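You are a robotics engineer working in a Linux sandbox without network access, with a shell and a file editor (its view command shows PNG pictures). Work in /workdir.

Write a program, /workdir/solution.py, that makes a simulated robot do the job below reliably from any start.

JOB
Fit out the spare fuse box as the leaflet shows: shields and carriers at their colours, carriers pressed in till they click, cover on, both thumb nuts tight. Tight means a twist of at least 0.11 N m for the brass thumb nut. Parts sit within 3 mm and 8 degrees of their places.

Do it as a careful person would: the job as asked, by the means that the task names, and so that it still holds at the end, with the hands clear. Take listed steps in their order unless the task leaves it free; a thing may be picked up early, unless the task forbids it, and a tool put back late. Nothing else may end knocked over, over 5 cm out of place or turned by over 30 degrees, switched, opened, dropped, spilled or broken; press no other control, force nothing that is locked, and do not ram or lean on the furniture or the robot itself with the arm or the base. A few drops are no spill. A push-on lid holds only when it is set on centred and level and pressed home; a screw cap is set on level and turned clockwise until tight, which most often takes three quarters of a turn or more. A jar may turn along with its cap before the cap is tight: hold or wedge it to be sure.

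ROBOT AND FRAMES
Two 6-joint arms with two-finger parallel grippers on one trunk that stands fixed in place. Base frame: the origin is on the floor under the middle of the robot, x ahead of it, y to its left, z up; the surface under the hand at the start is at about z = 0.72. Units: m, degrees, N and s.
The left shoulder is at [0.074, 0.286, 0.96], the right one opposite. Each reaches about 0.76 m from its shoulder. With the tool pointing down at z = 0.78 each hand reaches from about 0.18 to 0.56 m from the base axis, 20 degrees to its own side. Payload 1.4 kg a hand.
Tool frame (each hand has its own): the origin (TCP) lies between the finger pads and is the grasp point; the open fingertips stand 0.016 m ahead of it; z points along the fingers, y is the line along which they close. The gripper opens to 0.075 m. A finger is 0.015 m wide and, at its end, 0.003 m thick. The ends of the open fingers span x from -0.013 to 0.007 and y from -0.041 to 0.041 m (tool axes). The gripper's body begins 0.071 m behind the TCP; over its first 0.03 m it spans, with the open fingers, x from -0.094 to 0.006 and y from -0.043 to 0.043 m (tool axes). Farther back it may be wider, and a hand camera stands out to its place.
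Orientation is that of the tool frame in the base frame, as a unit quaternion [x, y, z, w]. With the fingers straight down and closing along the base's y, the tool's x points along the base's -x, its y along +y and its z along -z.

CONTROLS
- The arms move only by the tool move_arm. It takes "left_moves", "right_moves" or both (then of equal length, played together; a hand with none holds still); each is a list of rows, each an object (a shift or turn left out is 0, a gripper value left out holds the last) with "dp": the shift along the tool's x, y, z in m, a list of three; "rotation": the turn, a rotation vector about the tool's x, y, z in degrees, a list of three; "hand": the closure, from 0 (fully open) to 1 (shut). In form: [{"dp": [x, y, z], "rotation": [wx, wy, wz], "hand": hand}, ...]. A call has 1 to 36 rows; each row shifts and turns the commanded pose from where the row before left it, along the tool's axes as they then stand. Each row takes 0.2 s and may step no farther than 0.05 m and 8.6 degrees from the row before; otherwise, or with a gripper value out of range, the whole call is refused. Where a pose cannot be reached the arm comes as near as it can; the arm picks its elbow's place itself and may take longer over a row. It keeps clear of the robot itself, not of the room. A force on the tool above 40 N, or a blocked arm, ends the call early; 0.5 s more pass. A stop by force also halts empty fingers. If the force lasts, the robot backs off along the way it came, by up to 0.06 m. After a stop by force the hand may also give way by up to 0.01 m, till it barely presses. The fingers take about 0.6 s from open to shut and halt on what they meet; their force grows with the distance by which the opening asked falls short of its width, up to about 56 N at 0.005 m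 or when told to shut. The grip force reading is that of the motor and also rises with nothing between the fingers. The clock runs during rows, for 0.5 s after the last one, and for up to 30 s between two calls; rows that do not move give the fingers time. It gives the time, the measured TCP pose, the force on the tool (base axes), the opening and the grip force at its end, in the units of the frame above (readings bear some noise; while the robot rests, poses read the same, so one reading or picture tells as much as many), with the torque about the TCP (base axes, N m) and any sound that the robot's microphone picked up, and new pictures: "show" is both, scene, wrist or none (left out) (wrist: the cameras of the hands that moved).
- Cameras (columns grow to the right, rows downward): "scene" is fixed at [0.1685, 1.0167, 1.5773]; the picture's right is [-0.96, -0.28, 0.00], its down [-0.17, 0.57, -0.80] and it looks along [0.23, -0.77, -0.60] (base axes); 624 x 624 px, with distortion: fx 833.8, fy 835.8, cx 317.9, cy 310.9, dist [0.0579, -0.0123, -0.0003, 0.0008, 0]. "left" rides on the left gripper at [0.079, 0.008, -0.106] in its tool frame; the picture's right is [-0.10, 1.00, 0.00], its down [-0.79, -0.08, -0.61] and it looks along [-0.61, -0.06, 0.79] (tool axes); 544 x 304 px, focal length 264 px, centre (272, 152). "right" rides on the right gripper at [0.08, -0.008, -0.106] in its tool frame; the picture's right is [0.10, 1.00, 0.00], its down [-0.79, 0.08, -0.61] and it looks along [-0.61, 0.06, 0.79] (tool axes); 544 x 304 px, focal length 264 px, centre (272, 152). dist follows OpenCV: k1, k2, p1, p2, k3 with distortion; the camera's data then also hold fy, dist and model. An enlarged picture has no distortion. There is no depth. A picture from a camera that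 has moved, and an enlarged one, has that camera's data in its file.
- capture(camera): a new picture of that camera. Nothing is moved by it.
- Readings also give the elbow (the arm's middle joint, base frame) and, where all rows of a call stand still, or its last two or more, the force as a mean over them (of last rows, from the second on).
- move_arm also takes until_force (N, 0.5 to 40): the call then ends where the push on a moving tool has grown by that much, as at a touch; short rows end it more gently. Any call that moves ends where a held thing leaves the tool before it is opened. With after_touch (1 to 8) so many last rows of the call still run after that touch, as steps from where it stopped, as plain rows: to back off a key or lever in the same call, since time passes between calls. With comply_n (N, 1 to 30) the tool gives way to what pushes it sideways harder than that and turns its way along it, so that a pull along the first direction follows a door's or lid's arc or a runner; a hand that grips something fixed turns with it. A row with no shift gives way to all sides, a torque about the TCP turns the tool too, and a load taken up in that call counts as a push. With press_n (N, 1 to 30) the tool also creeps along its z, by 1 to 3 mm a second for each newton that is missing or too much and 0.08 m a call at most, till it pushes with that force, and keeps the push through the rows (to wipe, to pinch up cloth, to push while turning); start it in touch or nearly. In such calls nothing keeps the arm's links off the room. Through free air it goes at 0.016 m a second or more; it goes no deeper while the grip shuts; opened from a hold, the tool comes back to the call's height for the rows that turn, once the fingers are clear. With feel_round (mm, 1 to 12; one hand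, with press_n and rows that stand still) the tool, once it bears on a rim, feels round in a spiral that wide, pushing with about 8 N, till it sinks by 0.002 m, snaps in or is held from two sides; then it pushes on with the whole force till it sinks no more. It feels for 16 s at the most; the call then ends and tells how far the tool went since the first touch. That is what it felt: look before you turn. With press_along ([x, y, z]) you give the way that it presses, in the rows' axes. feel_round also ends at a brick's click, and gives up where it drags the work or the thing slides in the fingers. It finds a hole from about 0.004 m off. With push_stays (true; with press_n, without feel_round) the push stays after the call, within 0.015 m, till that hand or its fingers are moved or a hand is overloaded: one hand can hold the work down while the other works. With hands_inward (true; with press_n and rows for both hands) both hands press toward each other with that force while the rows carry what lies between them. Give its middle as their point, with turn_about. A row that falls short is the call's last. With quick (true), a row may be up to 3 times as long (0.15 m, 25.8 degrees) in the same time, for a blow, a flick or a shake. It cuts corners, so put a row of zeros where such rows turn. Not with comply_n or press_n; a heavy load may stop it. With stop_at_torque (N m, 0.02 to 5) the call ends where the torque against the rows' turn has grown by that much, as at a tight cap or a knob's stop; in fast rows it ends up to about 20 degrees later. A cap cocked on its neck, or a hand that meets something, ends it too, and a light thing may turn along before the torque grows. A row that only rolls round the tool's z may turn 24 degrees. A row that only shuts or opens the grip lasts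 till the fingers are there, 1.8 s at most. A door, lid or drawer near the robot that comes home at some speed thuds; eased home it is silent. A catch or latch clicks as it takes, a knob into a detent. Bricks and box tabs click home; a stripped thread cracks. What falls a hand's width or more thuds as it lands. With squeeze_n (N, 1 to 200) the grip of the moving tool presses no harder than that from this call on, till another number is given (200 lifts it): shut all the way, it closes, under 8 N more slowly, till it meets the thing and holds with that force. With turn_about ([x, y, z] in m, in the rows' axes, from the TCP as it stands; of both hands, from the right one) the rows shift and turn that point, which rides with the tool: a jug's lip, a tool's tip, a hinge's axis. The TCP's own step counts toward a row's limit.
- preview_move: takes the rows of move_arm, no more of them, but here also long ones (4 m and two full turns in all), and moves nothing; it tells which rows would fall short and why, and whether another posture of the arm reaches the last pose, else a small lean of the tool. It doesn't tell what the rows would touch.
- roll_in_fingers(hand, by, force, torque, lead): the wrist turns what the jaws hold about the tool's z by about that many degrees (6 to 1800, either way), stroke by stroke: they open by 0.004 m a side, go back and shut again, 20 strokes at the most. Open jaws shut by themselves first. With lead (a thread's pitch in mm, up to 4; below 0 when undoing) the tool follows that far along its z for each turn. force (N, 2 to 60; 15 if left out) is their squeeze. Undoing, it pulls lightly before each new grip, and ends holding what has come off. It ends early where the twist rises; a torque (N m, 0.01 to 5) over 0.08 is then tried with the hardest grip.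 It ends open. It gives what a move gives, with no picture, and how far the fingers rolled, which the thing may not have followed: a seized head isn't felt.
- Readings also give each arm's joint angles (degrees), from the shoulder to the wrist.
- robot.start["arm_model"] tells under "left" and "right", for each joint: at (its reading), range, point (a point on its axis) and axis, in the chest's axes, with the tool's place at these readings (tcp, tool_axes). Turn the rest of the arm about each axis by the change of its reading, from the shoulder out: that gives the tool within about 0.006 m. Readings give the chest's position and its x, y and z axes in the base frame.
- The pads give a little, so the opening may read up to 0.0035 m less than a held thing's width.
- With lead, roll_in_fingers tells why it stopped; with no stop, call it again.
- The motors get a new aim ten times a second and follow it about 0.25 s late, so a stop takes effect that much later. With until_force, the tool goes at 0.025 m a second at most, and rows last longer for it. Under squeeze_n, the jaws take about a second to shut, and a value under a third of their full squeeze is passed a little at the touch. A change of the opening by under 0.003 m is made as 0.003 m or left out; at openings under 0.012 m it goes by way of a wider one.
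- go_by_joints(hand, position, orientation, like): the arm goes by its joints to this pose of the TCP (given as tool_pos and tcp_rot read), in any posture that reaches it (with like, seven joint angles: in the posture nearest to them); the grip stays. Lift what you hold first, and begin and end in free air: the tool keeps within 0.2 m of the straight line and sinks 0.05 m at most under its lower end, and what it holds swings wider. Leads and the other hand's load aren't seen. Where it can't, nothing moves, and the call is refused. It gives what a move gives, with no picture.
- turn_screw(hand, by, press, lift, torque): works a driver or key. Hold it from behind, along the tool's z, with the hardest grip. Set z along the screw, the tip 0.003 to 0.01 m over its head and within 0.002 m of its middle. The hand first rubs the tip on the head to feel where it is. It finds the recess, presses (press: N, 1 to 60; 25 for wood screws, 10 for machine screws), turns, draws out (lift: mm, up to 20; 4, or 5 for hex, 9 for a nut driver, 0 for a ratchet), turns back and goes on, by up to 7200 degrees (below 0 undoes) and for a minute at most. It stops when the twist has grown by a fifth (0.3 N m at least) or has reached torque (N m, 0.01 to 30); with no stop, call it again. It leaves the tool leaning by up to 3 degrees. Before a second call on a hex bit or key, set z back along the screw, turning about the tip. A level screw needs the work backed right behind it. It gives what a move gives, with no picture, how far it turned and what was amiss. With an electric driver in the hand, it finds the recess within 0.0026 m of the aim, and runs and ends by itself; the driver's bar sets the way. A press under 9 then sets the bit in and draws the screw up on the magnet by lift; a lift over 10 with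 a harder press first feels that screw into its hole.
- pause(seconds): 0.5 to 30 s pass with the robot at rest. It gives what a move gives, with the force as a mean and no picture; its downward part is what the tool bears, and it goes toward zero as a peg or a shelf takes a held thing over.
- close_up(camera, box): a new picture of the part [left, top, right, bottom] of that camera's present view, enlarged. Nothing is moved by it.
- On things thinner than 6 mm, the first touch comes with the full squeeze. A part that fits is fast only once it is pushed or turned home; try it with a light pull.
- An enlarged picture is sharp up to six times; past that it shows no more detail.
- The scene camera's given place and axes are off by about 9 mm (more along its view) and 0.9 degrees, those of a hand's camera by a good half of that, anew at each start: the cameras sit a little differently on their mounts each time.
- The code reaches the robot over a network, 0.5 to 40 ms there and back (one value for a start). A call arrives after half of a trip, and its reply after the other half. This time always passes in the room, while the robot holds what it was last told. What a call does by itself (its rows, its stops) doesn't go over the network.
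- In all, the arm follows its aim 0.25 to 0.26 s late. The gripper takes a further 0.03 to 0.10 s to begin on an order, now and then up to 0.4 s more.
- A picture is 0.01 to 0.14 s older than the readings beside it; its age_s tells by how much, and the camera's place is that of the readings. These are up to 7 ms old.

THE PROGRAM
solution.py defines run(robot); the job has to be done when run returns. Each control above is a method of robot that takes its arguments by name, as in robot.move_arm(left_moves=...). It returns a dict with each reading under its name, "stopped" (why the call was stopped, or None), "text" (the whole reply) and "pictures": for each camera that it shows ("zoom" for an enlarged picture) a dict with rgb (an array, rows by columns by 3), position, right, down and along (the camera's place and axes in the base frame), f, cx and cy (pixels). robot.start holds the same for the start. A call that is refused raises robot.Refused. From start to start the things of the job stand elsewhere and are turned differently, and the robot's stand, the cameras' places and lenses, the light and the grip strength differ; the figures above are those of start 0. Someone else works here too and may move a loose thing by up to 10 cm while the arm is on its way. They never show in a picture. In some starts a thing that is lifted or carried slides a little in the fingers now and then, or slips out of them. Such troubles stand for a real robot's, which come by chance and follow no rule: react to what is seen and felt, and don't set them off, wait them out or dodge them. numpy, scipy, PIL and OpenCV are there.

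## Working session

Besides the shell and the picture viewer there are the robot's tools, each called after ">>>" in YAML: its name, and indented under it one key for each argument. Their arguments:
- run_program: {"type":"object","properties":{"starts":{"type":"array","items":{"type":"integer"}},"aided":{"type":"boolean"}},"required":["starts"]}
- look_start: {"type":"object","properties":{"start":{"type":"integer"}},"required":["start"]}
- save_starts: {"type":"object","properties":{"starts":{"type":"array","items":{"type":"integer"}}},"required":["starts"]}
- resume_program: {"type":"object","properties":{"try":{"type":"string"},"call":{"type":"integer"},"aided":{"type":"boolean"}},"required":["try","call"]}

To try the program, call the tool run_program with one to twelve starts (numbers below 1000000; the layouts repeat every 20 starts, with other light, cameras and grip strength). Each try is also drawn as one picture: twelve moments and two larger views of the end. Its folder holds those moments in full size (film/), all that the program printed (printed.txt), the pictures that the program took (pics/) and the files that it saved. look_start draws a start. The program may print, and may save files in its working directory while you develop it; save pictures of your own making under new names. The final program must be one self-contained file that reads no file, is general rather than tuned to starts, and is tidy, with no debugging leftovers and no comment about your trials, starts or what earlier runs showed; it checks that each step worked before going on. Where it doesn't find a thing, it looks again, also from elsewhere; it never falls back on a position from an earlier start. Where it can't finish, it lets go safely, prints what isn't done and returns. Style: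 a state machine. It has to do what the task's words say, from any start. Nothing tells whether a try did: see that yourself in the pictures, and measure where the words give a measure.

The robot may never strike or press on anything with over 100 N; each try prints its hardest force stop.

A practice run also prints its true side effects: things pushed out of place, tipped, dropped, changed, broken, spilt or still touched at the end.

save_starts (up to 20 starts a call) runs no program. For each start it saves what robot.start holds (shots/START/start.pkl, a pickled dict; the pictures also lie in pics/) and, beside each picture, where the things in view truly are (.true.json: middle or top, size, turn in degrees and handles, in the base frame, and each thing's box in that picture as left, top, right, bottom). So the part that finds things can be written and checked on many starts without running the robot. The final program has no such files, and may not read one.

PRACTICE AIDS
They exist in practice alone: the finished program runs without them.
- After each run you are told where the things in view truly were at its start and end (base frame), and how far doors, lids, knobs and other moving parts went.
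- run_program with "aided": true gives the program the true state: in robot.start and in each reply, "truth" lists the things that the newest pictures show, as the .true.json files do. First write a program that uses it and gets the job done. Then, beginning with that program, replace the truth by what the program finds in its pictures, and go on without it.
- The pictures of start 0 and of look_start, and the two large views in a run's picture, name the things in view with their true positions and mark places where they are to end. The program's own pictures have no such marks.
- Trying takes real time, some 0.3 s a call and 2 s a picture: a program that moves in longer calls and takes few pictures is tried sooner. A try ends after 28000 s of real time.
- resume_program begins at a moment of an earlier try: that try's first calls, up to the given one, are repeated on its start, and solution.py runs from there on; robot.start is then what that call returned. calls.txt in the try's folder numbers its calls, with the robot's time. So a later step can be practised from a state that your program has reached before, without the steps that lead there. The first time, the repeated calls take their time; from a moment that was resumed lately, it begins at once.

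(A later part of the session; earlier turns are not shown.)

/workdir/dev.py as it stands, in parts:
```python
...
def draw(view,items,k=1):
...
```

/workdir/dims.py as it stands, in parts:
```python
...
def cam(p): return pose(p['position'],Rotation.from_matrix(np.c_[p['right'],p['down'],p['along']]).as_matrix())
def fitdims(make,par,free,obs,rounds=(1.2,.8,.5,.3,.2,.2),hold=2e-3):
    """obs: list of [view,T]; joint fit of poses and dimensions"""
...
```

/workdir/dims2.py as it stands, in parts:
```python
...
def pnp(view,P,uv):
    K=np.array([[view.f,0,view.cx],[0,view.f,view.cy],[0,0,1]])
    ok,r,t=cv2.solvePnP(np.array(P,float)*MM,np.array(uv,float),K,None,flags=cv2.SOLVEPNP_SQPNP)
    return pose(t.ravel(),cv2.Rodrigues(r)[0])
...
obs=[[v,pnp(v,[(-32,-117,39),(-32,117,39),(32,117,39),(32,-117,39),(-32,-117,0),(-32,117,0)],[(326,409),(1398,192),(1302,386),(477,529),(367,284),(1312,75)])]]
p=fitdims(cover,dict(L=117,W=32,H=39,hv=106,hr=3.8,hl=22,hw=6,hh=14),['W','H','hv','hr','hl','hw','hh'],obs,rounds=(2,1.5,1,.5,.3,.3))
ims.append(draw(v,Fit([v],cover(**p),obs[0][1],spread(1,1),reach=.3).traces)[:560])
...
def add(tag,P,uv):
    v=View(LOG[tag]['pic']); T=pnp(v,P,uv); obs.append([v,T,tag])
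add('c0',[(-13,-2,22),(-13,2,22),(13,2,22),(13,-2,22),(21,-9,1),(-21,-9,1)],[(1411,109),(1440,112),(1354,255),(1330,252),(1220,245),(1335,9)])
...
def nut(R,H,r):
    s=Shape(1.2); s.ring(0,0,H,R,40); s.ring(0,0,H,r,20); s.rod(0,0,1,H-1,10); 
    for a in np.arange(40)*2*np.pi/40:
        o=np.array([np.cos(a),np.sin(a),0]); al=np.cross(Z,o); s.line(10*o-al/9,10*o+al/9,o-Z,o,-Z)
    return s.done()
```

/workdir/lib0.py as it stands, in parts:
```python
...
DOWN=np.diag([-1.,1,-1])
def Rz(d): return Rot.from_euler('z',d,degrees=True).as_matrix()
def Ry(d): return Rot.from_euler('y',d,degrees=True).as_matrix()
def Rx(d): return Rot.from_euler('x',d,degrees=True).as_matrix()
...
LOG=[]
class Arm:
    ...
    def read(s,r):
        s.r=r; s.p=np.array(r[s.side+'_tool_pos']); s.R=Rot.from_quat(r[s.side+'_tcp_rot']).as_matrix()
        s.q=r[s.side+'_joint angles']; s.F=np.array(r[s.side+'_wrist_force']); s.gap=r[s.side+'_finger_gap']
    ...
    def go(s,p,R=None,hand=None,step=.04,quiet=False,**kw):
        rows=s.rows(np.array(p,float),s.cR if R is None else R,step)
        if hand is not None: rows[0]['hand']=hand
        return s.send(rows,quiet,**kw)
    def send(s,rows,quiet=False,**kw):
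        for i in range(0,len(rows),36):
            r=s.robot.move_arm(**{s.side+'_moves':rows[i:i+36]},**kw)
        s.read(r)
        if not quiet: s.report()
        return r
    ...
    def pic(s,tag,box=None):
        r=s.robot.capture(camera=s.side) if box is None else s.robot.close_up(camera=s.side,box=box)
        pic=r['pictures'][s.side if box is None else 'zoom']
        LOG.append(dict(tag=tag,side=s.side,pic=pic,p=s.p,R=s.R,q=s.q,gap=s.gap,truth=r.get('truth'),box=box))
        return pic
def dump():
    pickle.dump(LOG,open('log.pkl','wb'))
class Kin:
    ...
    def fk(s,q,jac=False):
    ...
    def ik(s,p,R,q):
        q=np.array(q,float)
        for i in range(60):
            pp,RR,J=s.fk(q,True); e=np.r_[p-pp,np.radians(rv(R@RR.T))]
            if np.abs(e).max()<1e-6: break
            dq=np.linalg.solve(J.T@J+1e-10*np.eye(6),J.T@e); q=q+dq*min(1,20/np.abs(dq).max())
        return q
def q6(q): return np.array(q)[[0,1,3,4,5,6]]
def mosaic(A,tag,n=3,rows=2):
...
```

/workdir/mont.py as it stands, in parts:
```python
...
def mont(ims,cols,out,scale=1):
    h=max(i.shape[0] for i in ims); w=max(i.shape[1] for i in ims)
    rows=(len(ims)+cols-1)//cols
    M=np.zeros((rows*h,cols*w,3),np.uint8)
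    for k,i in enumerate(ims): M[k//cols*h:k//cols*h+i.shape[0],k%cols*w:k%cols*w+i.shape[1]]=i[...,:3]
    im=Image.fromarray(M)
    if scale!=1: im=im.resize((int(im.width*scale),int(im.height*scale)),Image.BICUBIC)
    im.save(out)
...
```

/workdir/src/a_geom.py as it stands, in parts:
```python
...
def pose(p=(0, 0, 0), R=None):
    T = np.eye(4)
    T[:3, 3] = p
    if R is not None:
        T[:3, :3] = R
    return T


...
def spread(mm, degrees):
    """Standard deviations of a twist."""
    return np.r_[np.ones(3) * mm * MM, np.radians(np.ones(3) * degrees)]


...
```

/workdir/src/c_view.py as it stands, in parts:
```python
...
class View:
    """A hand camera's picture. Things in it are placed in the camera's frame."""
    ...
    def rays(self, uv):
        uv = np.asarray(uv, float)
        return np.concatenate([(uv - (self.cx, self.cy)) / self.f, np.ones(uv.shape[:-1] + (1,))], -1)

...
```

View /workdir/v/a.png

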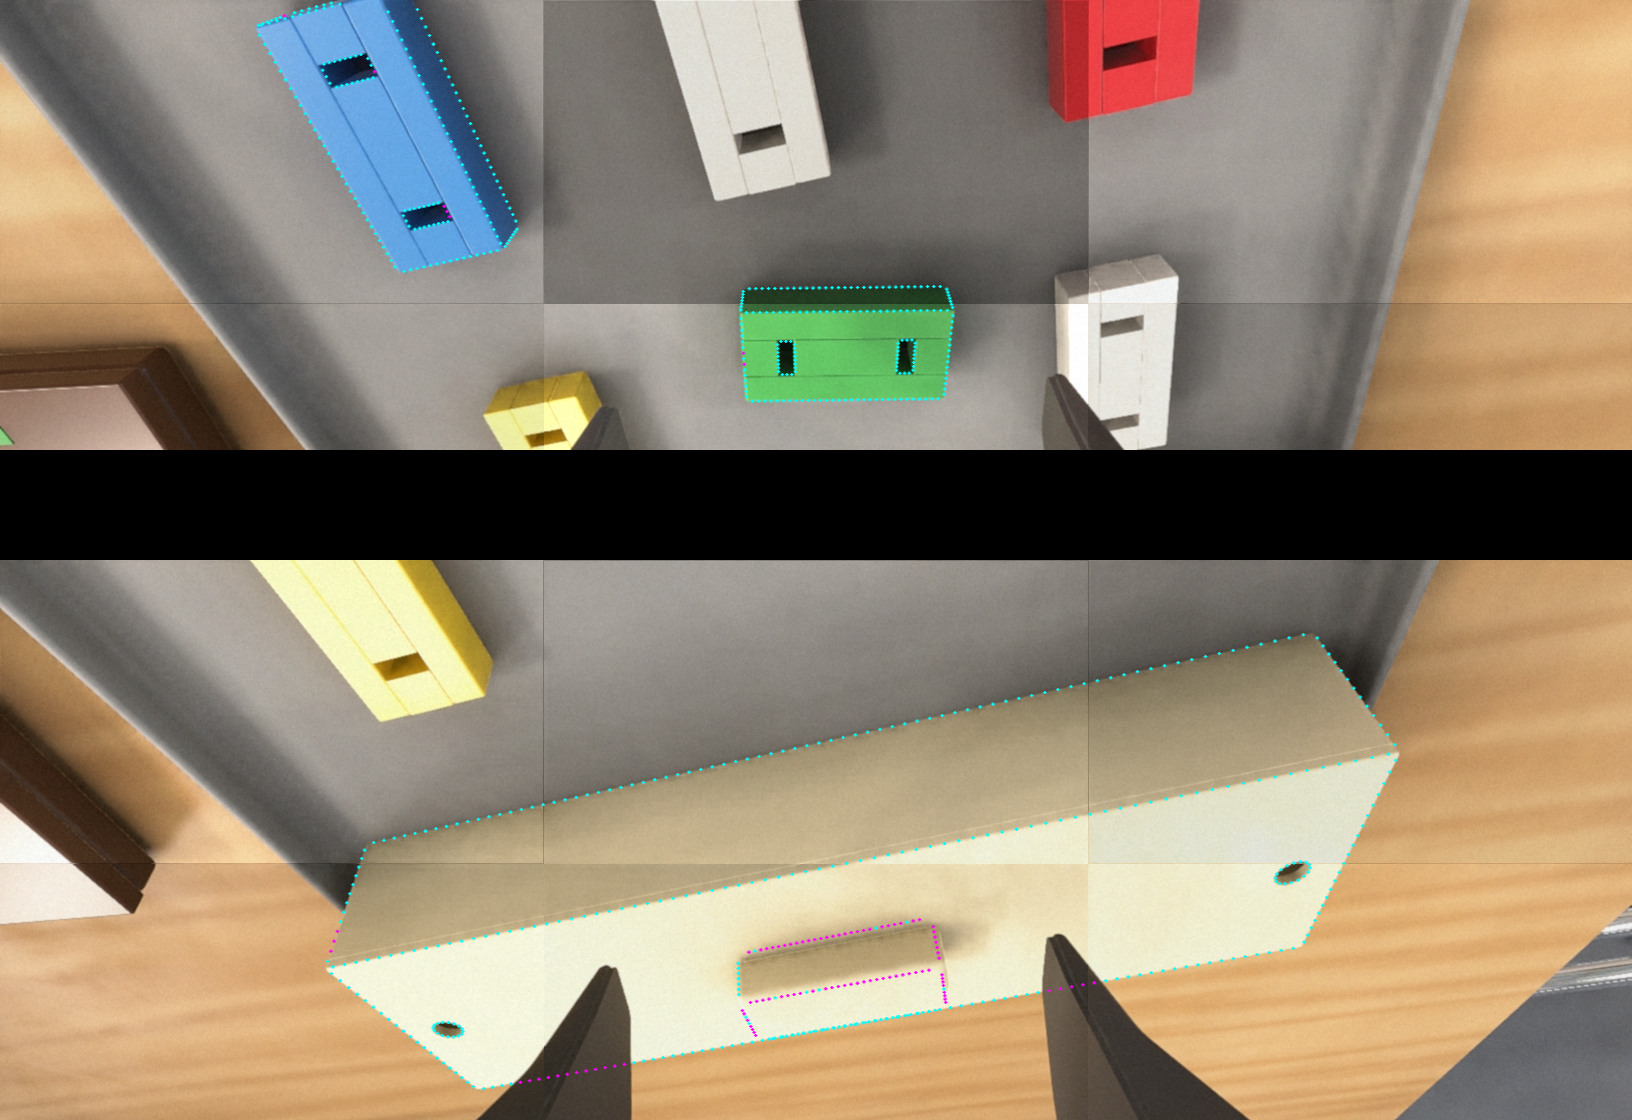

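View /workdir/v/b.png

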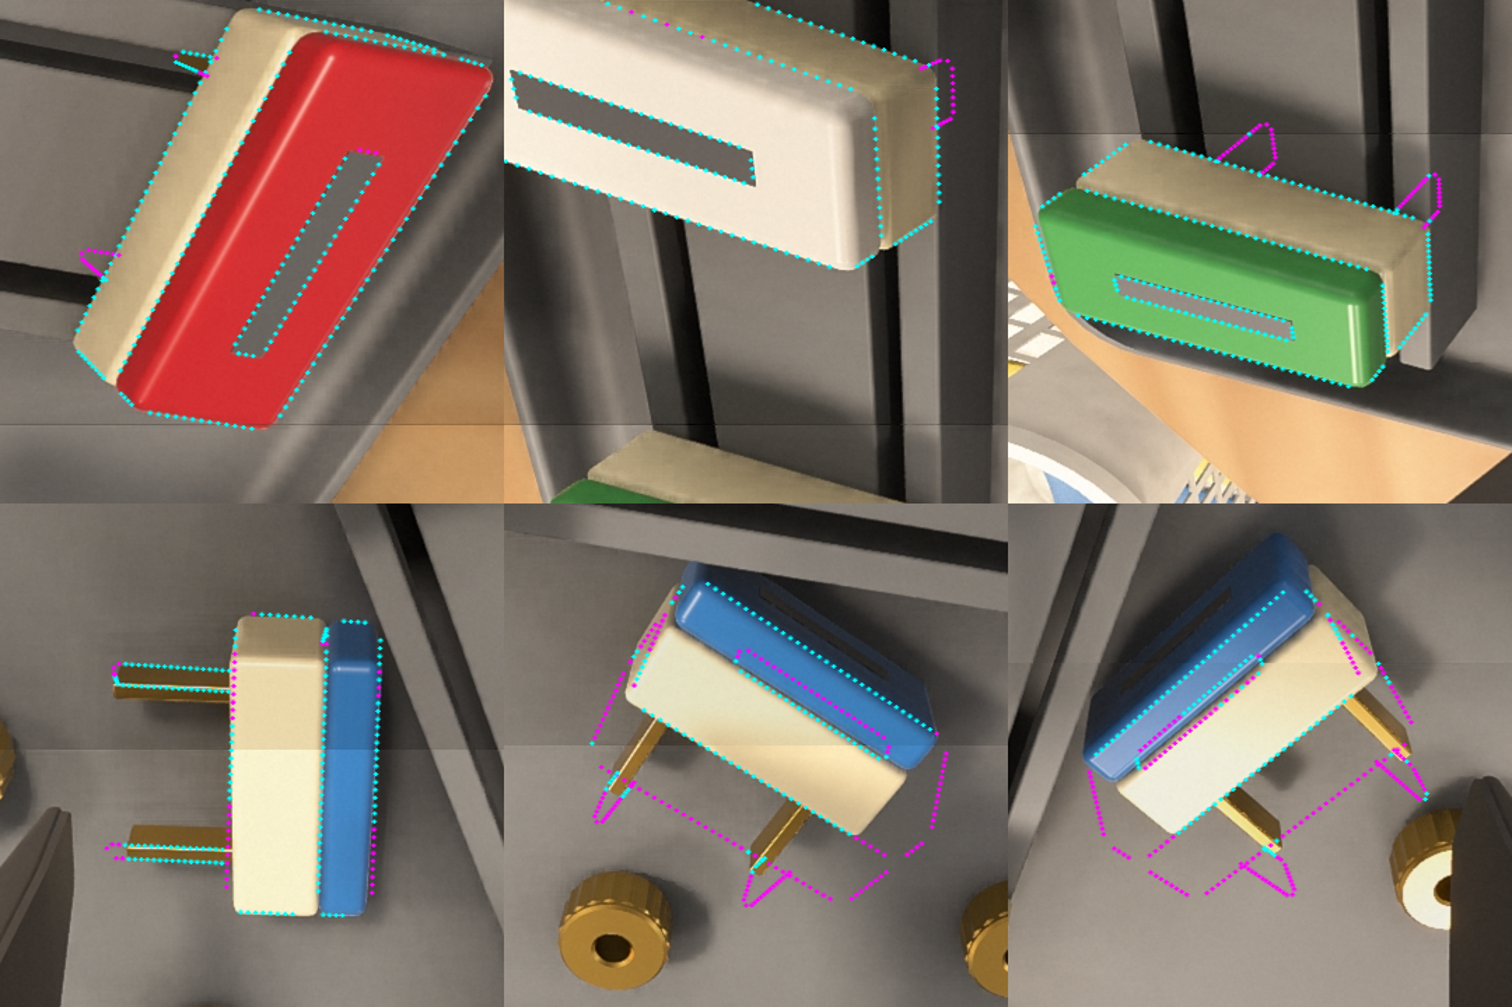

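```bash
cd /workdir; python3 - <<'E'
s=open('dims2.py').read()
s=s.replace("v=View(LOG[tag]['pic']); T=pnp(v,P,uv); obs.append([v,T,tag])","v=View(LOG[tag]['pic']); T=pnp(v,np.array(P)*[1,-1 if len(obs)>2 else 1,1],uv); obs.append([v,T,tag])")
s=s.replace("hl=22,hw=6,hh=14),['W','H','hv','hr','hl','hw','hh']","hl=23,hw=7,hh=12),['W','H','hv','hr','hl','hw']").replace("H=39,hv","H=41,hv").replace(",39)",",41)")
s+='''
obs=[]
for tag,c,rx in (('c1',(532,325),0),('c2',(1181,170),0),('c0',(721,448),0)):
    v=View(LOG[tag]['pic']); W=cam(LOG[tag]['pic']); d=W[:3,:3]@v.rays(c); p=W[:3,3]+d*(.736-W[2,3])/d[2]
    F=Fit([v],nut(9.5,12,3.2),inv(W)@pose(p-[0,0,.012]),spread(10,4),reach=2); obs.append([v,F.T]); print(F.score)
par=fitdims(nut,dict(R=9.5,H=12,r=3.2),['R','H','r'],obs)
ims=[]
for o in obs:
    t=Fit([o[0]],nut(**par),o[1],spread(1,1),reach=.3).traces[0]; c=t.uv.mean(0).astype(int); x0,y0=np.clip(c-80,0,[1632-360,600]); ims.append(draw(o[0],[t],3)[y0*3:y0*3+480,x0*3:x0*3+480])
mont([cv2.resize(np.array(__import__('PIL.Image').Image.open('v/b.png'))[504:],(1440,480)),np.hstack(ims)],1,'v/b.png')
'''
open('dims2.py','w').write(s)
E
python3 dims2.py
cat > solution.py <<'E'
import sys,os
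sys.path.insert(0,'/workdir')
from lib0 import *
def run(robot):
    rng=np.random.default_rng(1)
    A={s:Arm(robot,s) for s in ('left','right')}; K={s:Kin(robot.start,s) for s in A}
    b=[t for t in robot.start['truth'] if 'base' in t['name']][0]; c=np.array(b['centre'])
    LOG.append(dict(tag='start',start={k:v for k,v in robot.start.items() if k!='pictures'}))
    def settle(a):
        a.read(robot.pause(seconds=.5))
    for s,sg in (('left',1),('right',-1)): A[s].go([.3,sg*.42,.95],DOWN,quiet=True)
    for s,sg in (('left',1),('right',-1)):
        a=A[s]; n=0; qq=q6(a.q)
        while n<20:
            yaw=[0,-sg*90,sg*60,-sg*45][n//5]+rng.uniform(-15,15); lean=rng.uniform(0,30)
            R=Rz(yaw)@Ry(-lean)@Rx(rng.uniform(-8,8))@DOWN
            look=c+[0,rng.uniform(-.08,.11),-.015]; z=rng.uniform(.83,.92)
            d=R@[-.4,0,.92]; camp=look-d/d[2]*(-(z+.09-.74)); p=camp-R@[.079,0,-.106]
            q=K[s].ik(p,R,qq); pp,RR=K[s].fk(q)
            if np.linalg.norm(pp-p)>1e-4 or (q<K[s].lim[:,0]+4).any() or (q>K[s].lim[:,1]-4).any() or q[2]<25 or p[2]<.82:
                if rng.random()<.003: n+=1
                continue
            n+=1; qq=q
            a.go(p,R,quiet=True); settle(a); settle(a); a.pic('k'); LOG[-1]['qc']=q
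        a.go([.3,sg*.42,.95],DOWN)
        for h in (0,.4,.7,1):
            a.send([dict(hand=h),{},{},{}]); a.pic(f'f{h}',[181,90,363,192])
        a.send([dict(hand=0),{},{},{}])
    L,R=A['left'],A['right']
    R.go([.36,-.02,.9],DOWN); L.go([.33,.16,.88],Rz(-90)@Ry(-40)@DOWN); settle(L); mosaic(L,'finger',2,2)
    dump()
E
```

```text
[(0.38, 0.84), (0.3, 0.84)]
W=11.79±0.03, H=12.14±0.13, s0=12.12±0.02, s1=15.98±0.02, sw=4.75±0.03
[(0.38, 0.74)]
W=31.81±0.04, H=40.68±0.04, hv=106.00±0.05, hr=3.64±0.03, hl=24.32±0.03, hw=7.23±0.04
[(0.39, 0.8), (0.32, 0.77), (0.32, 0.7), (0.66, 0.74), (0.56, 0.71), (0.51, 0.74)]
W=10.25±0.02, H=22.38±0.02, h1=14.13±0.02, cl=21.87±0.02, cw=10.18±0.02, r=2.87±0.06, bl=17.58±0.04, bw=3.66±0.04, bx=13.61±0.02, bt=0.93±0.02, sl=11.95±0.03, sw=2.09±0.01
0.7492775702211615
0.7484137035453959
0.740929087305086
[(0.46, 0.79), (0.49, 0.75), (0.46, 0.78)]
R=9.73±0.03, H=9.80±0.09, r=3.31±0.02
```

View /workdir/v/b.png

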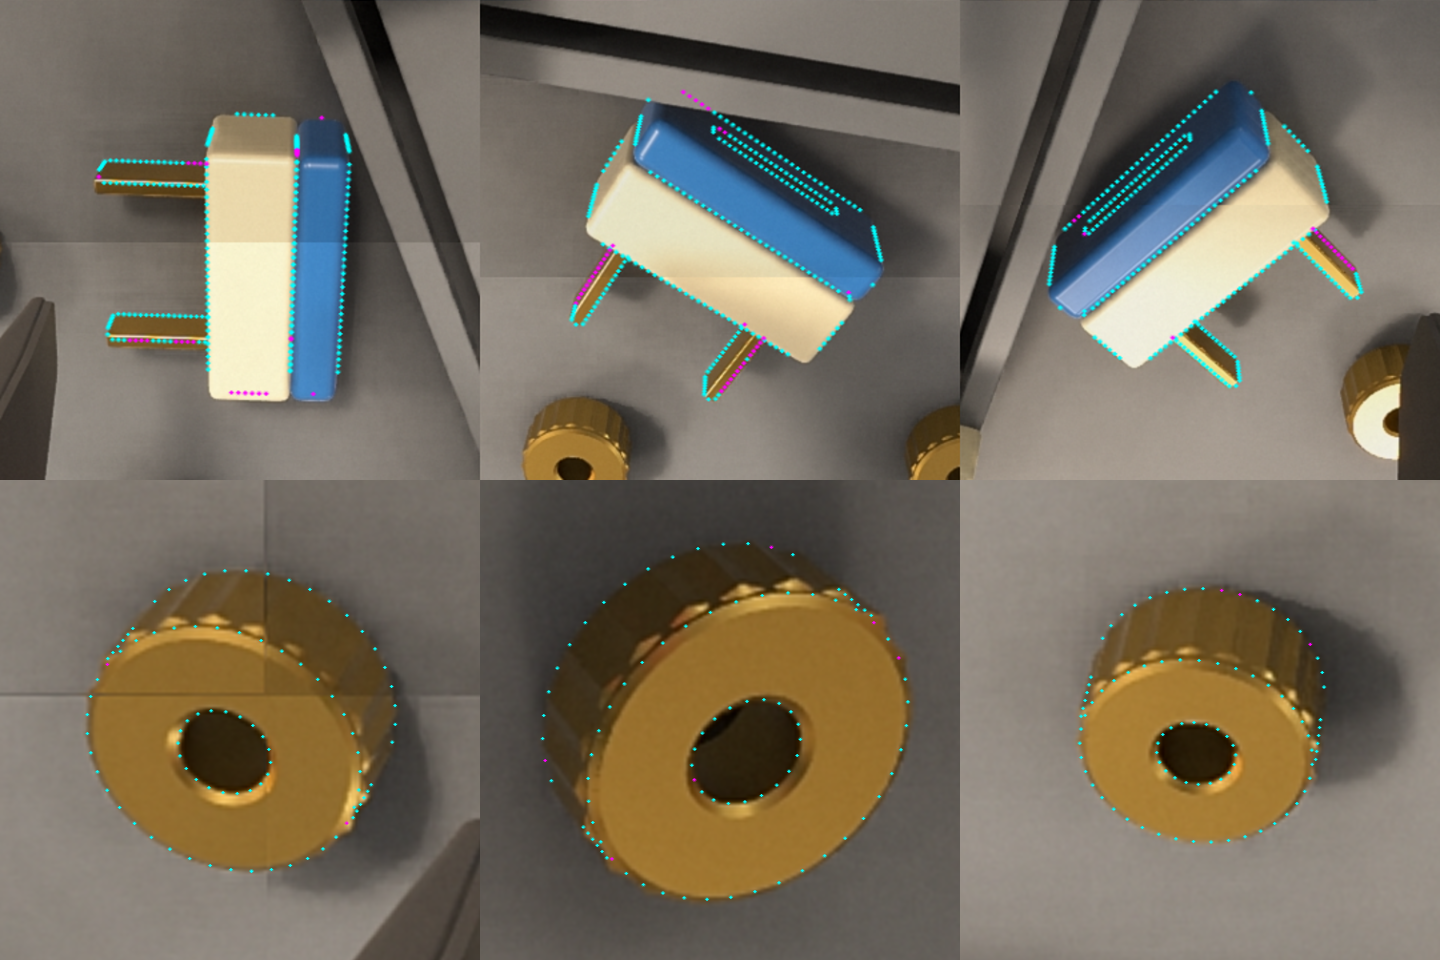

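>>> run_program:
  starts: [0,2,7]
  aided: true

```text
start 0: the program ran to its end; ended at 177 s after 190 calls; force stops 0; side effects: none; picture: runs/008_start0/film.png
truly, at the start (base frame, m): six-way fuse base middle [0.458, -0.039, 0.755], turned -93.0 degrees; green fuse shield middle [0.462, 0.261, 0.73], turned -15.0 degrees; red fuse shield middle [0.384, 0.347, 0.73], turned -89.0 degrees; yellow fuse shield middle [0.473, 0.208, 0.73], turned -89.0 degrees; blue fuse shield middle [0.387, 0.207, 0.73], turned -89.0 degrees; white fuse shield middle [0.47, 0.348, 0.73], turned -89.0 degrees; white fuse shield middle [0.385, 0.277, 0.73], turned -89.0 degrees; fuse cover middle [0.565, 0.28, 0.75], turned -89.0 degrees; green fuse carrier middle [0.396, -0.405, 0.745], turned -90.0 degrees; red fuse carrier middle [0.482, -0.265, 0.745], turned -90.0 degrees; yellow fuse carrier middle [0.396, -0.265, 0.745], turned -90.0 degrees; blue fuse carrier middle [0.482, -0.335, 0.745], turned -90.0 degrees; white fuse carrier middle [0.396, -0.335, 0.745], turned -90.0 degrees; white fuse carrier middle [0.482, -0.405, 0.745], turned -90.0 degrees; brass thumb nut middle [0.539, -0.269, 0.73], turned -51.0 degrees; brass thumb nut middle [0.568, -0.375, 0.73], turned -90.0 degrees
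truly, at the end (base frame, m): six-way fuse base middle [0.458, -0.039, 0.755], turned -93.0 degrees; green fuse shield middle [0.462, 0.261, 0.73], turned -15.0 degrees; red fuse shield middle [0.384, 0.347, 0.73], turned -89.0 degrees; yellow fuse shield middle [0.473, 0.208, 0.73], turned -89.0 degrees; blue fuse shield middle [0.387, 0.207, 0.73], turned -89.0 degrees; white fuse shield middle [0.47, 0.348, 0.73], turned -89.0 degrees; white fuse shield middle [0.385, 0.277, 0.73], turned -89.0 degrees; fuse cover middle [0.565, 0.28, 0.75], turned -89.0 degrees; green fuse carrier middle [0.396, -0.405, 0.745], turned -90.0 degrees; red fuse carrier middle [0.482, -0.265, 0.745], turned -90.0 degrees; yellow fuse carrier middle [0.396, -0.265, 0.745], turned -90.0 degrees; blue fuse carrier middle [0.482, -0.335, 0.745], turned -90.0 degrees; white fuse carrier middle [0.396, -0.335, 0.745], turned -90.0 degrees; white fuse carrier middle [0.482, -0.405, 0.745], turned -90.0 degrees; brass thumb nut middle [0.539, -0.269, 0.73], turned -51.0 degrees; brass thumb nut middle [0.568, -0.375, 0.73], turned -90.0 degrees
left t 77.5 cmd [0.3  0.42 0.95] err [ 0.4 -0.3 -4.3] rot [1.15 0.11 1.37] F [-1.3  0.  -0.2] q [-22.5, 8.3, 0.0, 103.5, 67.9, 91.1, -21.1] gap 0.0751 0.0 None
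left t 78.8 cmd [0.3  0.42 0.95] err [-3.8  0.1 -3.4] rot [0.34 0.92 0.34] F [-1.1 -0.5 -2.1] q [-22.8, 8.3, 0.0, 103.5, 68.9, 90.7, -22.4] gap 0.0751 0.0 None
left t 80.4 cmd [0.3  0.42 0.95] err [-3.7  0.1 -3.3] rot [0.34 0.92 0.34] F [-0.2 -0.1 -0.9] q [-22.8, 8.3, 0.0, 103.5, 68.9, 90.7, -22.4] gap 0.0451 0.0 None
left t 81.9 cmd [0.3  0.42 0.95] err [-3.7  0.1 -3.3] rot [0.34 0.92 0.34] F [ 0.  -0.4 -0.8] q [-22.8, 8.3, 0.0, 103.5, 68.9, 90.7, -22.4] gap 0.023 0.0 None
left t 83.4 cmd [0.3  0.42 0.95] err [-3.7  0.1 -3.3] rot [0.34 0.92 0.34] F [-1.2 -0.8 -1.6] q [-22.8, 8.3, 0.0, 103.5, 68.9, 90.7, -22.4] gap 0.0 43.4 None
left t 85.2 cmd [0.3  0.42 0.95] err [-3.7  0.1 -3.3] rot [0.34 0.92 0.34] F [-0.8 -0.3 -1.3] q [-22.8, 8.3, 0.0, 103.5, 68.9, 90.7, -22.4] gap 0.0751 0.0 None
right t 162.0 cmd [ 0.3  -0.42  0.95] err [ 2.5  4.8 -5.6] rot [ 0.   -0.23 -1.49] F [-0.7  0.5 -0.7] q [-22.1, 8.5, 0.0, 103.5, 67.8, 90.0, -20.7] gap 0.0751 0.2 None
right t 163.3 cmd [ 0.3  -0.42  0.95] err [-1.2  3.2 -3.9] rot [ 0.34  0.57 -0.46] F [-0.9  0.9 -1.7] q [-22.5, 8.5, 0.0, 103.3, 68.9, 90.0, -22.0] gap 0.0751 0.1 None
right t 164.9 cmd [ 0.3  -0.42  0.95] err [-1.2  3.1 -3.7] rot [ 0.34  0.57 -0.46] F [-1.2  0.6 -1.7] q [-22.6, 8.5, 0.0, 103.2, 68.9, 90.0, -22.1] gap 0.0451 0.1 None
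right t 166.4 cmd [ 0.3  -0.42  0.95] err [-1.3  3.4 -3.7] rot [ 0.34  0.57 -0.46] F [-1.8  0.2 -1.2] q [-22.5, 8.5, 0.0, 103.2, 69.0, 90.0, -22.0] gap 0.023 0.1 None
right t 167.9 cmd [ 0.3  -0.42  0.95] err [-1.4  3.2 -3.5] rot [ 0.34  0.57 -0.46] F [-1.7  0.5 -1.4] q [-22.6, 8.5, 0.0, 103.2, 69.0, 90.0, -22.1] gap 0.0 43.1 None
right t 169.6 cmd [ 0.3  -0.42  0.95] err [-1.2  3.3 -3.6] rot [ 0.34  0.57 -0.46] F [-0.7  0.3 -0.8] q [-22.5, 8.5, 0.0, 103.2, 69.0, 90.0, -22.0] gap 0.0751 0.1 None
right t 172.3 cmd [ 0.36 -0.02  0.9 ] err [3.2 1.9 3.3] rot [ 1.6  -1.03  1.26] F [-3.  -0.9 -0.7] q [38.9, 39.8, 0.0, 68.2, 70.2, 89.3, 37.6] gap 0.0751 0.0 None
left t 175.4 cmd [0.33 0.16 0.88] err [0.3 7.5 4.3] rot [1.59 0.58 2.29] F [-0.5 -1.2  1. ] q [13.3, 3.1, 0.0, 126.3, 39.1, 53.2, -70.3] gap 0.0751 0.0 None

start 2: the program ran to its end; ended at 172 s after 190 calls; force stops 0; side effects: none; picture: runs/008_start2/film.png
truly, at the start (base frame, m): six-way fuse base middle [0.456, 0.014, 0.755], turned -85.0 degrees; green fuse shield middle [0.481, 0.337, 0.73], turned 57.0 degrees; red fuse shield middle [0.385, 0.405, 0.73], turned -94.0 degrees; yellow fuse shield middle [0.462, 0.26, 0.73], turned -94.0 degrees; blue fuse shield middle [0.376, 0.266, 0.73], turned -94.0 degrees; white fuse shield middle [0.471, 0.4, 0.73], turned -94.0 degrees; white fuse shield middle [0.381, 0.335, 0.73], turned -94.0 degrees; fuse cover middle [0.56, 0.324, 0.75], turned -94.0 degrees; green fuse carrier middle [0.396, -0.355, 0.745], turned -90.0 degrees; red fuse carrier middle [0.482, -0.215, 0.745], turned -90.0 degrees; yellow fuse carrier middle [0.396, -0.215, 0.745], turned -90.0 degrees; blue fuse carrier middle [0.482, -0.285, 0.745], turned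 -90.0 degrees; white fuse carrier middle [0.396, -0.285, 0.745], turned -90.0 degrees; white fuse carrier middle [0.482, -0.355, 0.745], turned -90.0 degrees; brass thumb nut middle [0.55, -0.248, 0.73], turned 46.0 degrees; brass thumb nut middle [0.568, -0.302, 0.73], turned -123.0 degrees
truly, at the end (base frame, m): six-way fuse base middle [0.456, 0.014, 0.755], turned -85.0 degrees; green fuse shield middle [0.481, 0.337, 0.73], turned 57.0 degrees; red fuse shield middle [0.385, 0.405, 0.73], turned -94.0 degrees; yellow fuse shield middle [0.462, 0.26, 0.73], turned -94.0 degrees; blue fuse shield middle [0.376, 0.266, 0.73], turned -94.0 degrees; white fuse shield middle [0.471, 0.4, 0.73], turned -94.0 degrees; white fuse shield middle [0.381, 0.335, 0.73], turned -94.0 degrees; fuse cover middle [0.56, 0.324, 0.75], turned -94.0 degrees; green fuse carrier middle [0.396, -0.355, 0.745], turned -90.0 degrees; red fuse carrier middle [0.482, -0.215, 0.745], turned -90.0 degrees; yellow fuse carrier middle [0.396, -0.215, 0.745], turned -90.0 degrees; blue fuse carrier middle [0.482, -0.285, 0.745], turned -90.0 degrees; white fuse carrier middle [0.396, -0.285, 0.745], turned -90.0 degrees; white fuse carrier middle [0.482, -0.355, 0.745], turned -90.0 degrees; brass thumb nut middle [0.55, -0.248, 0.73], turned 46.0 degrees; brass thumb nut middle [0.568, -0.302, 0.73], turned -123.0 degrees
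left t 76.8 cmd [0.3  0.42 0.95] err [ 1.8 -5.  -2.7] rot [ 0.46 -2.06  0.57] F [-2.7 -1.1 -1.2] q [-22.2, 6.5, 0.0, 104.9, 66.6, 89.6, -21.6] gap 0.0749 0.0 None
left t 78.2 cmd [0.3  0.42 0.95] err [-3.2 -5.  -2.6] rot [-0.23 -0.46  0.57] F [-2.4 -0.9 -1.1] q [-22.6, 6.9, 0.0, 104.6, 68.0, 89.6, -21.9] gap 0.0749 0.0 None
left t 79.7 cmd [0.3  0.42 0.95] err [-3.2 -4.7 -2.3] rot [-0.34 -0.46  0.46] F [-2.9 -1.1 -1.7] q [-22.6, 7.1, 0.0, 104.4, 68.3, 89.6, -22.1] gap 0.0451 0.1 None
left t 81.2 cmd [0.3  0.42 0.95] err [-2.8 -4.7 -3. ] rot [-0.34 -0.23  0.46] F [-2.2 -1.4 -1.2] q [-22.6, 7.3, 0.0, 104.3, 68.3, 89.6, -22.1] gap 0.023 0.0 None
left t 82.7 cmd [0.3  0.42 0.95] err [-2.7 -4.5 -3. ] rot [-0.34 -0.34  0.46] F [-1.6 -1.  -0.9] q [-22.6, 7.3, 0.0, 104.3, 68.2, 89.6, -22.1] gap 0.0 45.0 None
left t 84.6 cmd [0.3  0.42 0.95] err [-2.8 -4.8 -3.1] rot [-0.34 -0.34  0.34] F [-1.1  0.  -0.9] q [-22.5, 7.3, 0.0, 104.3, 68.2, 89.6, -22.1] gap 0.0746 0.0 None
right t 156.8 cmd [ 0.3  -0.42  0.95] err [ 2.6  2.5 -1.7] rot [-0.   -2.06 -0.23] F [-1.8  1.  -1.4] q [-22.7, 6.8, 0.0, 104.3, 67.0, 89.3, -22.5] gap 0.0749 0.2 None
right t 158.2 cmd [ 0.3  -0.42  0.95] err [-4.2  2.6 -0.5] rot [ 0.46 -0.34 -0.46] F [-2.3  1.7 -1.5] q [-23.1, 7.1, 0.0, 104.0, 68.8, 89.5, -22.7] gap 0.0749 0.1 None
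right t 159.7 cmd [ 0.3  -0.42  0.95] err [-4.2  2.3 -0.5] rot [ 0.34 -0.46 -0.23] F [-2.5  1.2 -0.5] q [-23.2, 7.1, 0.0, 104.0, 68.7, 89.5, -23.0] gap 0.0451 0.1 None
right t 161.4 cmd [ 0.3  -0.42  0.95] err [-4.2  2.3 -0.5] rot [ 0.34 -0.46 -0.23] F [-2.1  2.1 -2.1] q [-23.2, 7.1, 0.0, 104.0, 68.7, 89.5, -22.9] gap 0.023 0.0 None
right t 162.9 cmd [ 0.3  -0.42  0.95] err [-4.2  2.3 -0.5] rot [ 0.34 -0.46 -0.23] F [-2.8  2.2 -0.6] q [-23.2, 7.1, 0.0, 104.0, 68.7, 89.5, -22.9] gap 0.0 44.7 None
right t 164.6 cmd [ 0.3  -0.42  0.95] err [-4.2  2.3 -0.5] rot [ 0.34 -0.46 -0.23] F [-1.6  1.4 -1.3] q [-23.2, 7.1, 0.0, 104.0, 68.7, 89.5, -22.9] gap 0.0746 0.1 None
right t 167.3 cmd [ 0.36 -0.02  0.9 ] err [3.4 1.6 4.7] rot [ 1.6  -0.92  1.15] F [-2.6 -1.8 -1.5] q [38.8, 39.8, 0.0, 67.9, 70.7, 89.2, 37.7] gap 0.0746 0.0 None
left t 170.4 cmd [0.33 0.16 0.88] err [0.8 9.9 3.7] rot [1.49 1.25 2.48] F [-0.3  0.7  0.8] q [12.7, 3.7, 0.0, 125.8, 39.9, 52.8, -70.8] gap 0.0746 0.1 None

start 7: the program ran to its end; ended at 177 s after 190 calls; force stops 0; side effects: none; picture: runs/008_start7/film.png
truly, at the start (base frame, m): six-way fuse base middle [0.499, 0.064, 0.755], turned -101.0 degrees; green fuse shield middle [0.549, 0.373, 0.73], turned 12.0 degrees; red fuse shield middle [0.431, 0.441, 0.73], turned -84.0 degrees; yellow fuse shield middle [0.532, 0.312, 0.73], turned -84.0 degrees; blue fuse shield middle [0.447, 0.302, 0.73], turned -84.0 degrees; white fuse shield middle [0.517, 0.451, 0.73], turned -84.0 degrees; white fuse shield middle [0.439, 0.372, 0.73], turned -84.0 degrees; fuse cover middle [0.618, 0.391, 0.75], turned -84.0 degrees; green fuse carrier middle [0.446, -0.305, 0.745], turned -90.0 degrees; red fuse carrier middle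 [0.532, -0.165, 0.745], turned -90.0 degrees; yellow fuse carrier middle [0.446, -0.165, 0.745], turned -90.0 degrees; blue fuse carrier middle [0.532, -0.235, 0.745], turned -90.0 degrees; white fuse carrier middle [0.446, -0.235, 0.745], turned -90.0 degrees; white fuse carrier middle [0.532, -0.305, 0.745], turned -90.0 degrees; brass thumb nut middle [0.618, -0.195, 0.73], turned -90.0 degrees; brass thumb nut middle [0.618, -0.275, 0.73], turned -90.0 degrees
truly, at the end (base frame, m): six-way fuse base middle [0.499, 0.064, 0.755], turned -101.0 degrees; green fuse shield middle [0.549, 0.373, 0.73], turned 12.0 degrees; red fuse shield middle [0.431, 0.441, 0.73], turned -84.0 degrees; yellow fuse shield middle [0.532, 0.312, 0.73], turned -84.0 degrees; blue fuse shield middle [0.447, 0.302, 0.73], turned -84.0 degrees; white fuse shield middle [0.517, 0.451, 0.73], turned -84.0 degrees; white fuse shield middle [0.439, 0.372, 0.73], turned -84.0 degrees; fuse cover middle [0.618, 0.391, 0.75], turned -84.0 degrees; green fuse carrier middle [0.446, -0.305, 0.745], turned -90.0 degrees; red fuse carrier middle [0.532, -0.165, 0.745], turned -90.0 degrees; yellow fuse carrier middle [0.446, -0.165, 0.745], turned -90.0 degrees; blue fuse carrier middle [0.532, -0.235, 0.745], turned -90.0 degrees; white fuse carrier middle [0.446, -0.235, 0.745], turned -90.0 degrees; white fuse carrier middle [0.532, -0.305, 0.745], turned -90.0 degrees; brass thumb nut middle [0.618, -0.195, 0.73], turned -90.0 degrees; brass thumb nut middle [0.618, -0.275, 0.73], turned -90.0 degrees
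left t 77.9 cmd [0.3  0.42 0.95] err [ 1.1 -2.8 -4.1] rot [-0.   -0.8   0.57] F [-1.9  0.2 -0.8] q [-22.5, 7.8, 0.0, 104.0, 67.5, 89.7, -21.9] gap 0.0749 0.1 None
left t 79.3 cmd [0.3  0.42 0.95] err [-1.9 -1.9 -3.7] rot [-0.11 -0.23  0.57] F [-1.9 -1.2 -1.4] q [-22.9, 7.8, 0.0, 103.9, 68.2, 89.8, -22.3] gap 0.0749 0.1 None
left t 81.0 cmd [0.3  0.42 0.95] err [-2.1 -1.6 -3.7] rot [-0.23 -0.23  0.46] F [-2.1 -1.2 -1.2] q [-22.9, 7.8, 0.0, 103.9, 68.2, 89.8, -22.5] gap 0.045 0.0 None
left t 82.6 cmd [0.3  0.42 0.95] err [-2.  -1.6 -3.7] rot [-0.23 -0.23  0.34] F [-2.4 -1.3 -1.2] q [-22.9, 7.8, 0.0, 103.9, 68.2, 89.8, -22.6] gap 0.023 0.0 None
left t 84.1 cmd [0.3  0.42 0.95] err [-2.1 -1.6 -3.7] rot [-0.23 -0.23  0.34] F [-1.9 -1.  -1.3] q [-22.9, 7.8, 0.0, 103.9, 68.2, 89.8, -22.7] gap 0.0 43.4 None
left t 85.9 cmd [0.3  0.42 0.95] err [-2.2 -1.7 -3.7] rot [-0.23 -0.11  0.23] F [-1.7 -0.3 -0.6] q [-22.9, 7.8, 0.0, 103.9, 68.3, 89.8, -22.7] gap 0.0749 0.1 None
right t 162.3 cmd [ 0.3  -0.42  0.95] err [ 3.   4.2 -1.6] rot [-0.23 -1.83 -0.92] F [-2.2  1.2 -0.1] q [-22.4, 7.0, 0.0, 104.0, 67.2, 89.5, -21.4] gap 0.0749 0.2 None
right t 163.6 cmd [ 0.3  -0.42  0.95] err [-2.8  4.2 -0.1] rot [ 0.34 -0.46 -0.34] F [-3.1  1.3 -1.1] q [-22.7, 7.1, 0.0, 103.8, 68.7, 89.6, -22.4] gap 0.0749 0.1 None
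right t 165.2 cmd [ 0.3  -0.42  0.95] err [-2.7  4.1 -0.1] rot [ 0.34 -0.46 -0.34] F [-1.3  0.9 -1.7] q [-22.7, 7.1, 0.0, 103.9, 68.7, 89.6, -22.4] gap 0.045 0.0 None
right t 166.7 cmd [ 0.3  -0.42  0.95] err [-2.7  4.  -0.1] rot [ 0.34 -0.46 -0.23] F [-0.7  2.4 -1. ] q [-22.7, 7.1, 0.0, 103.9, 68.7, 89.6, -22.5] gap 0.023 0.0 None
right t 168.3 cmd [ 0.3  -0.42  0.95] err [-2.7  4.  -0.1] rot [ 0.34 -0.46 -0.23] F [-1.6  0.2 -0.9] q [-22.7, 7.1, 0.0, 103.9, 68.7, 89.6, -22.5] gap 0.0 43.5 None
right t 170.0 cmd [ 0.3  -0.42  0.95] err [-2.7  4.  -0.1] rot [ 0.23 -0.46 -0.23] F [-1.7  1.3 -1.2] q [-22.7, 7.1, 0.0, 103.9, 68.7, 89.6, -22.5] gap 0.0749 0.1 None
right t 172.9 cmd [ 0.36 -0.02  0.9 ] err [ 2.  -1.1  3.1] rot [ 1.26 -0.57  1.15] F [-4.1 -3.  -1.2] q [38.7, 39.6, 0.0, 68.6, 70.5, 89.4, 37.5] gap 0.0749 0.2 None
left t 176.0 cmd [0.33 0.16 0.88] err [-0.1  7.   4.2] rot [1.34 0.98 2.23] F [ 0.2 -0.9  0.4] q [13.3, 3.4, 0.0, 126.1, 39.3, 52.8, -70.3] gap 0.0749 0.1 None
```

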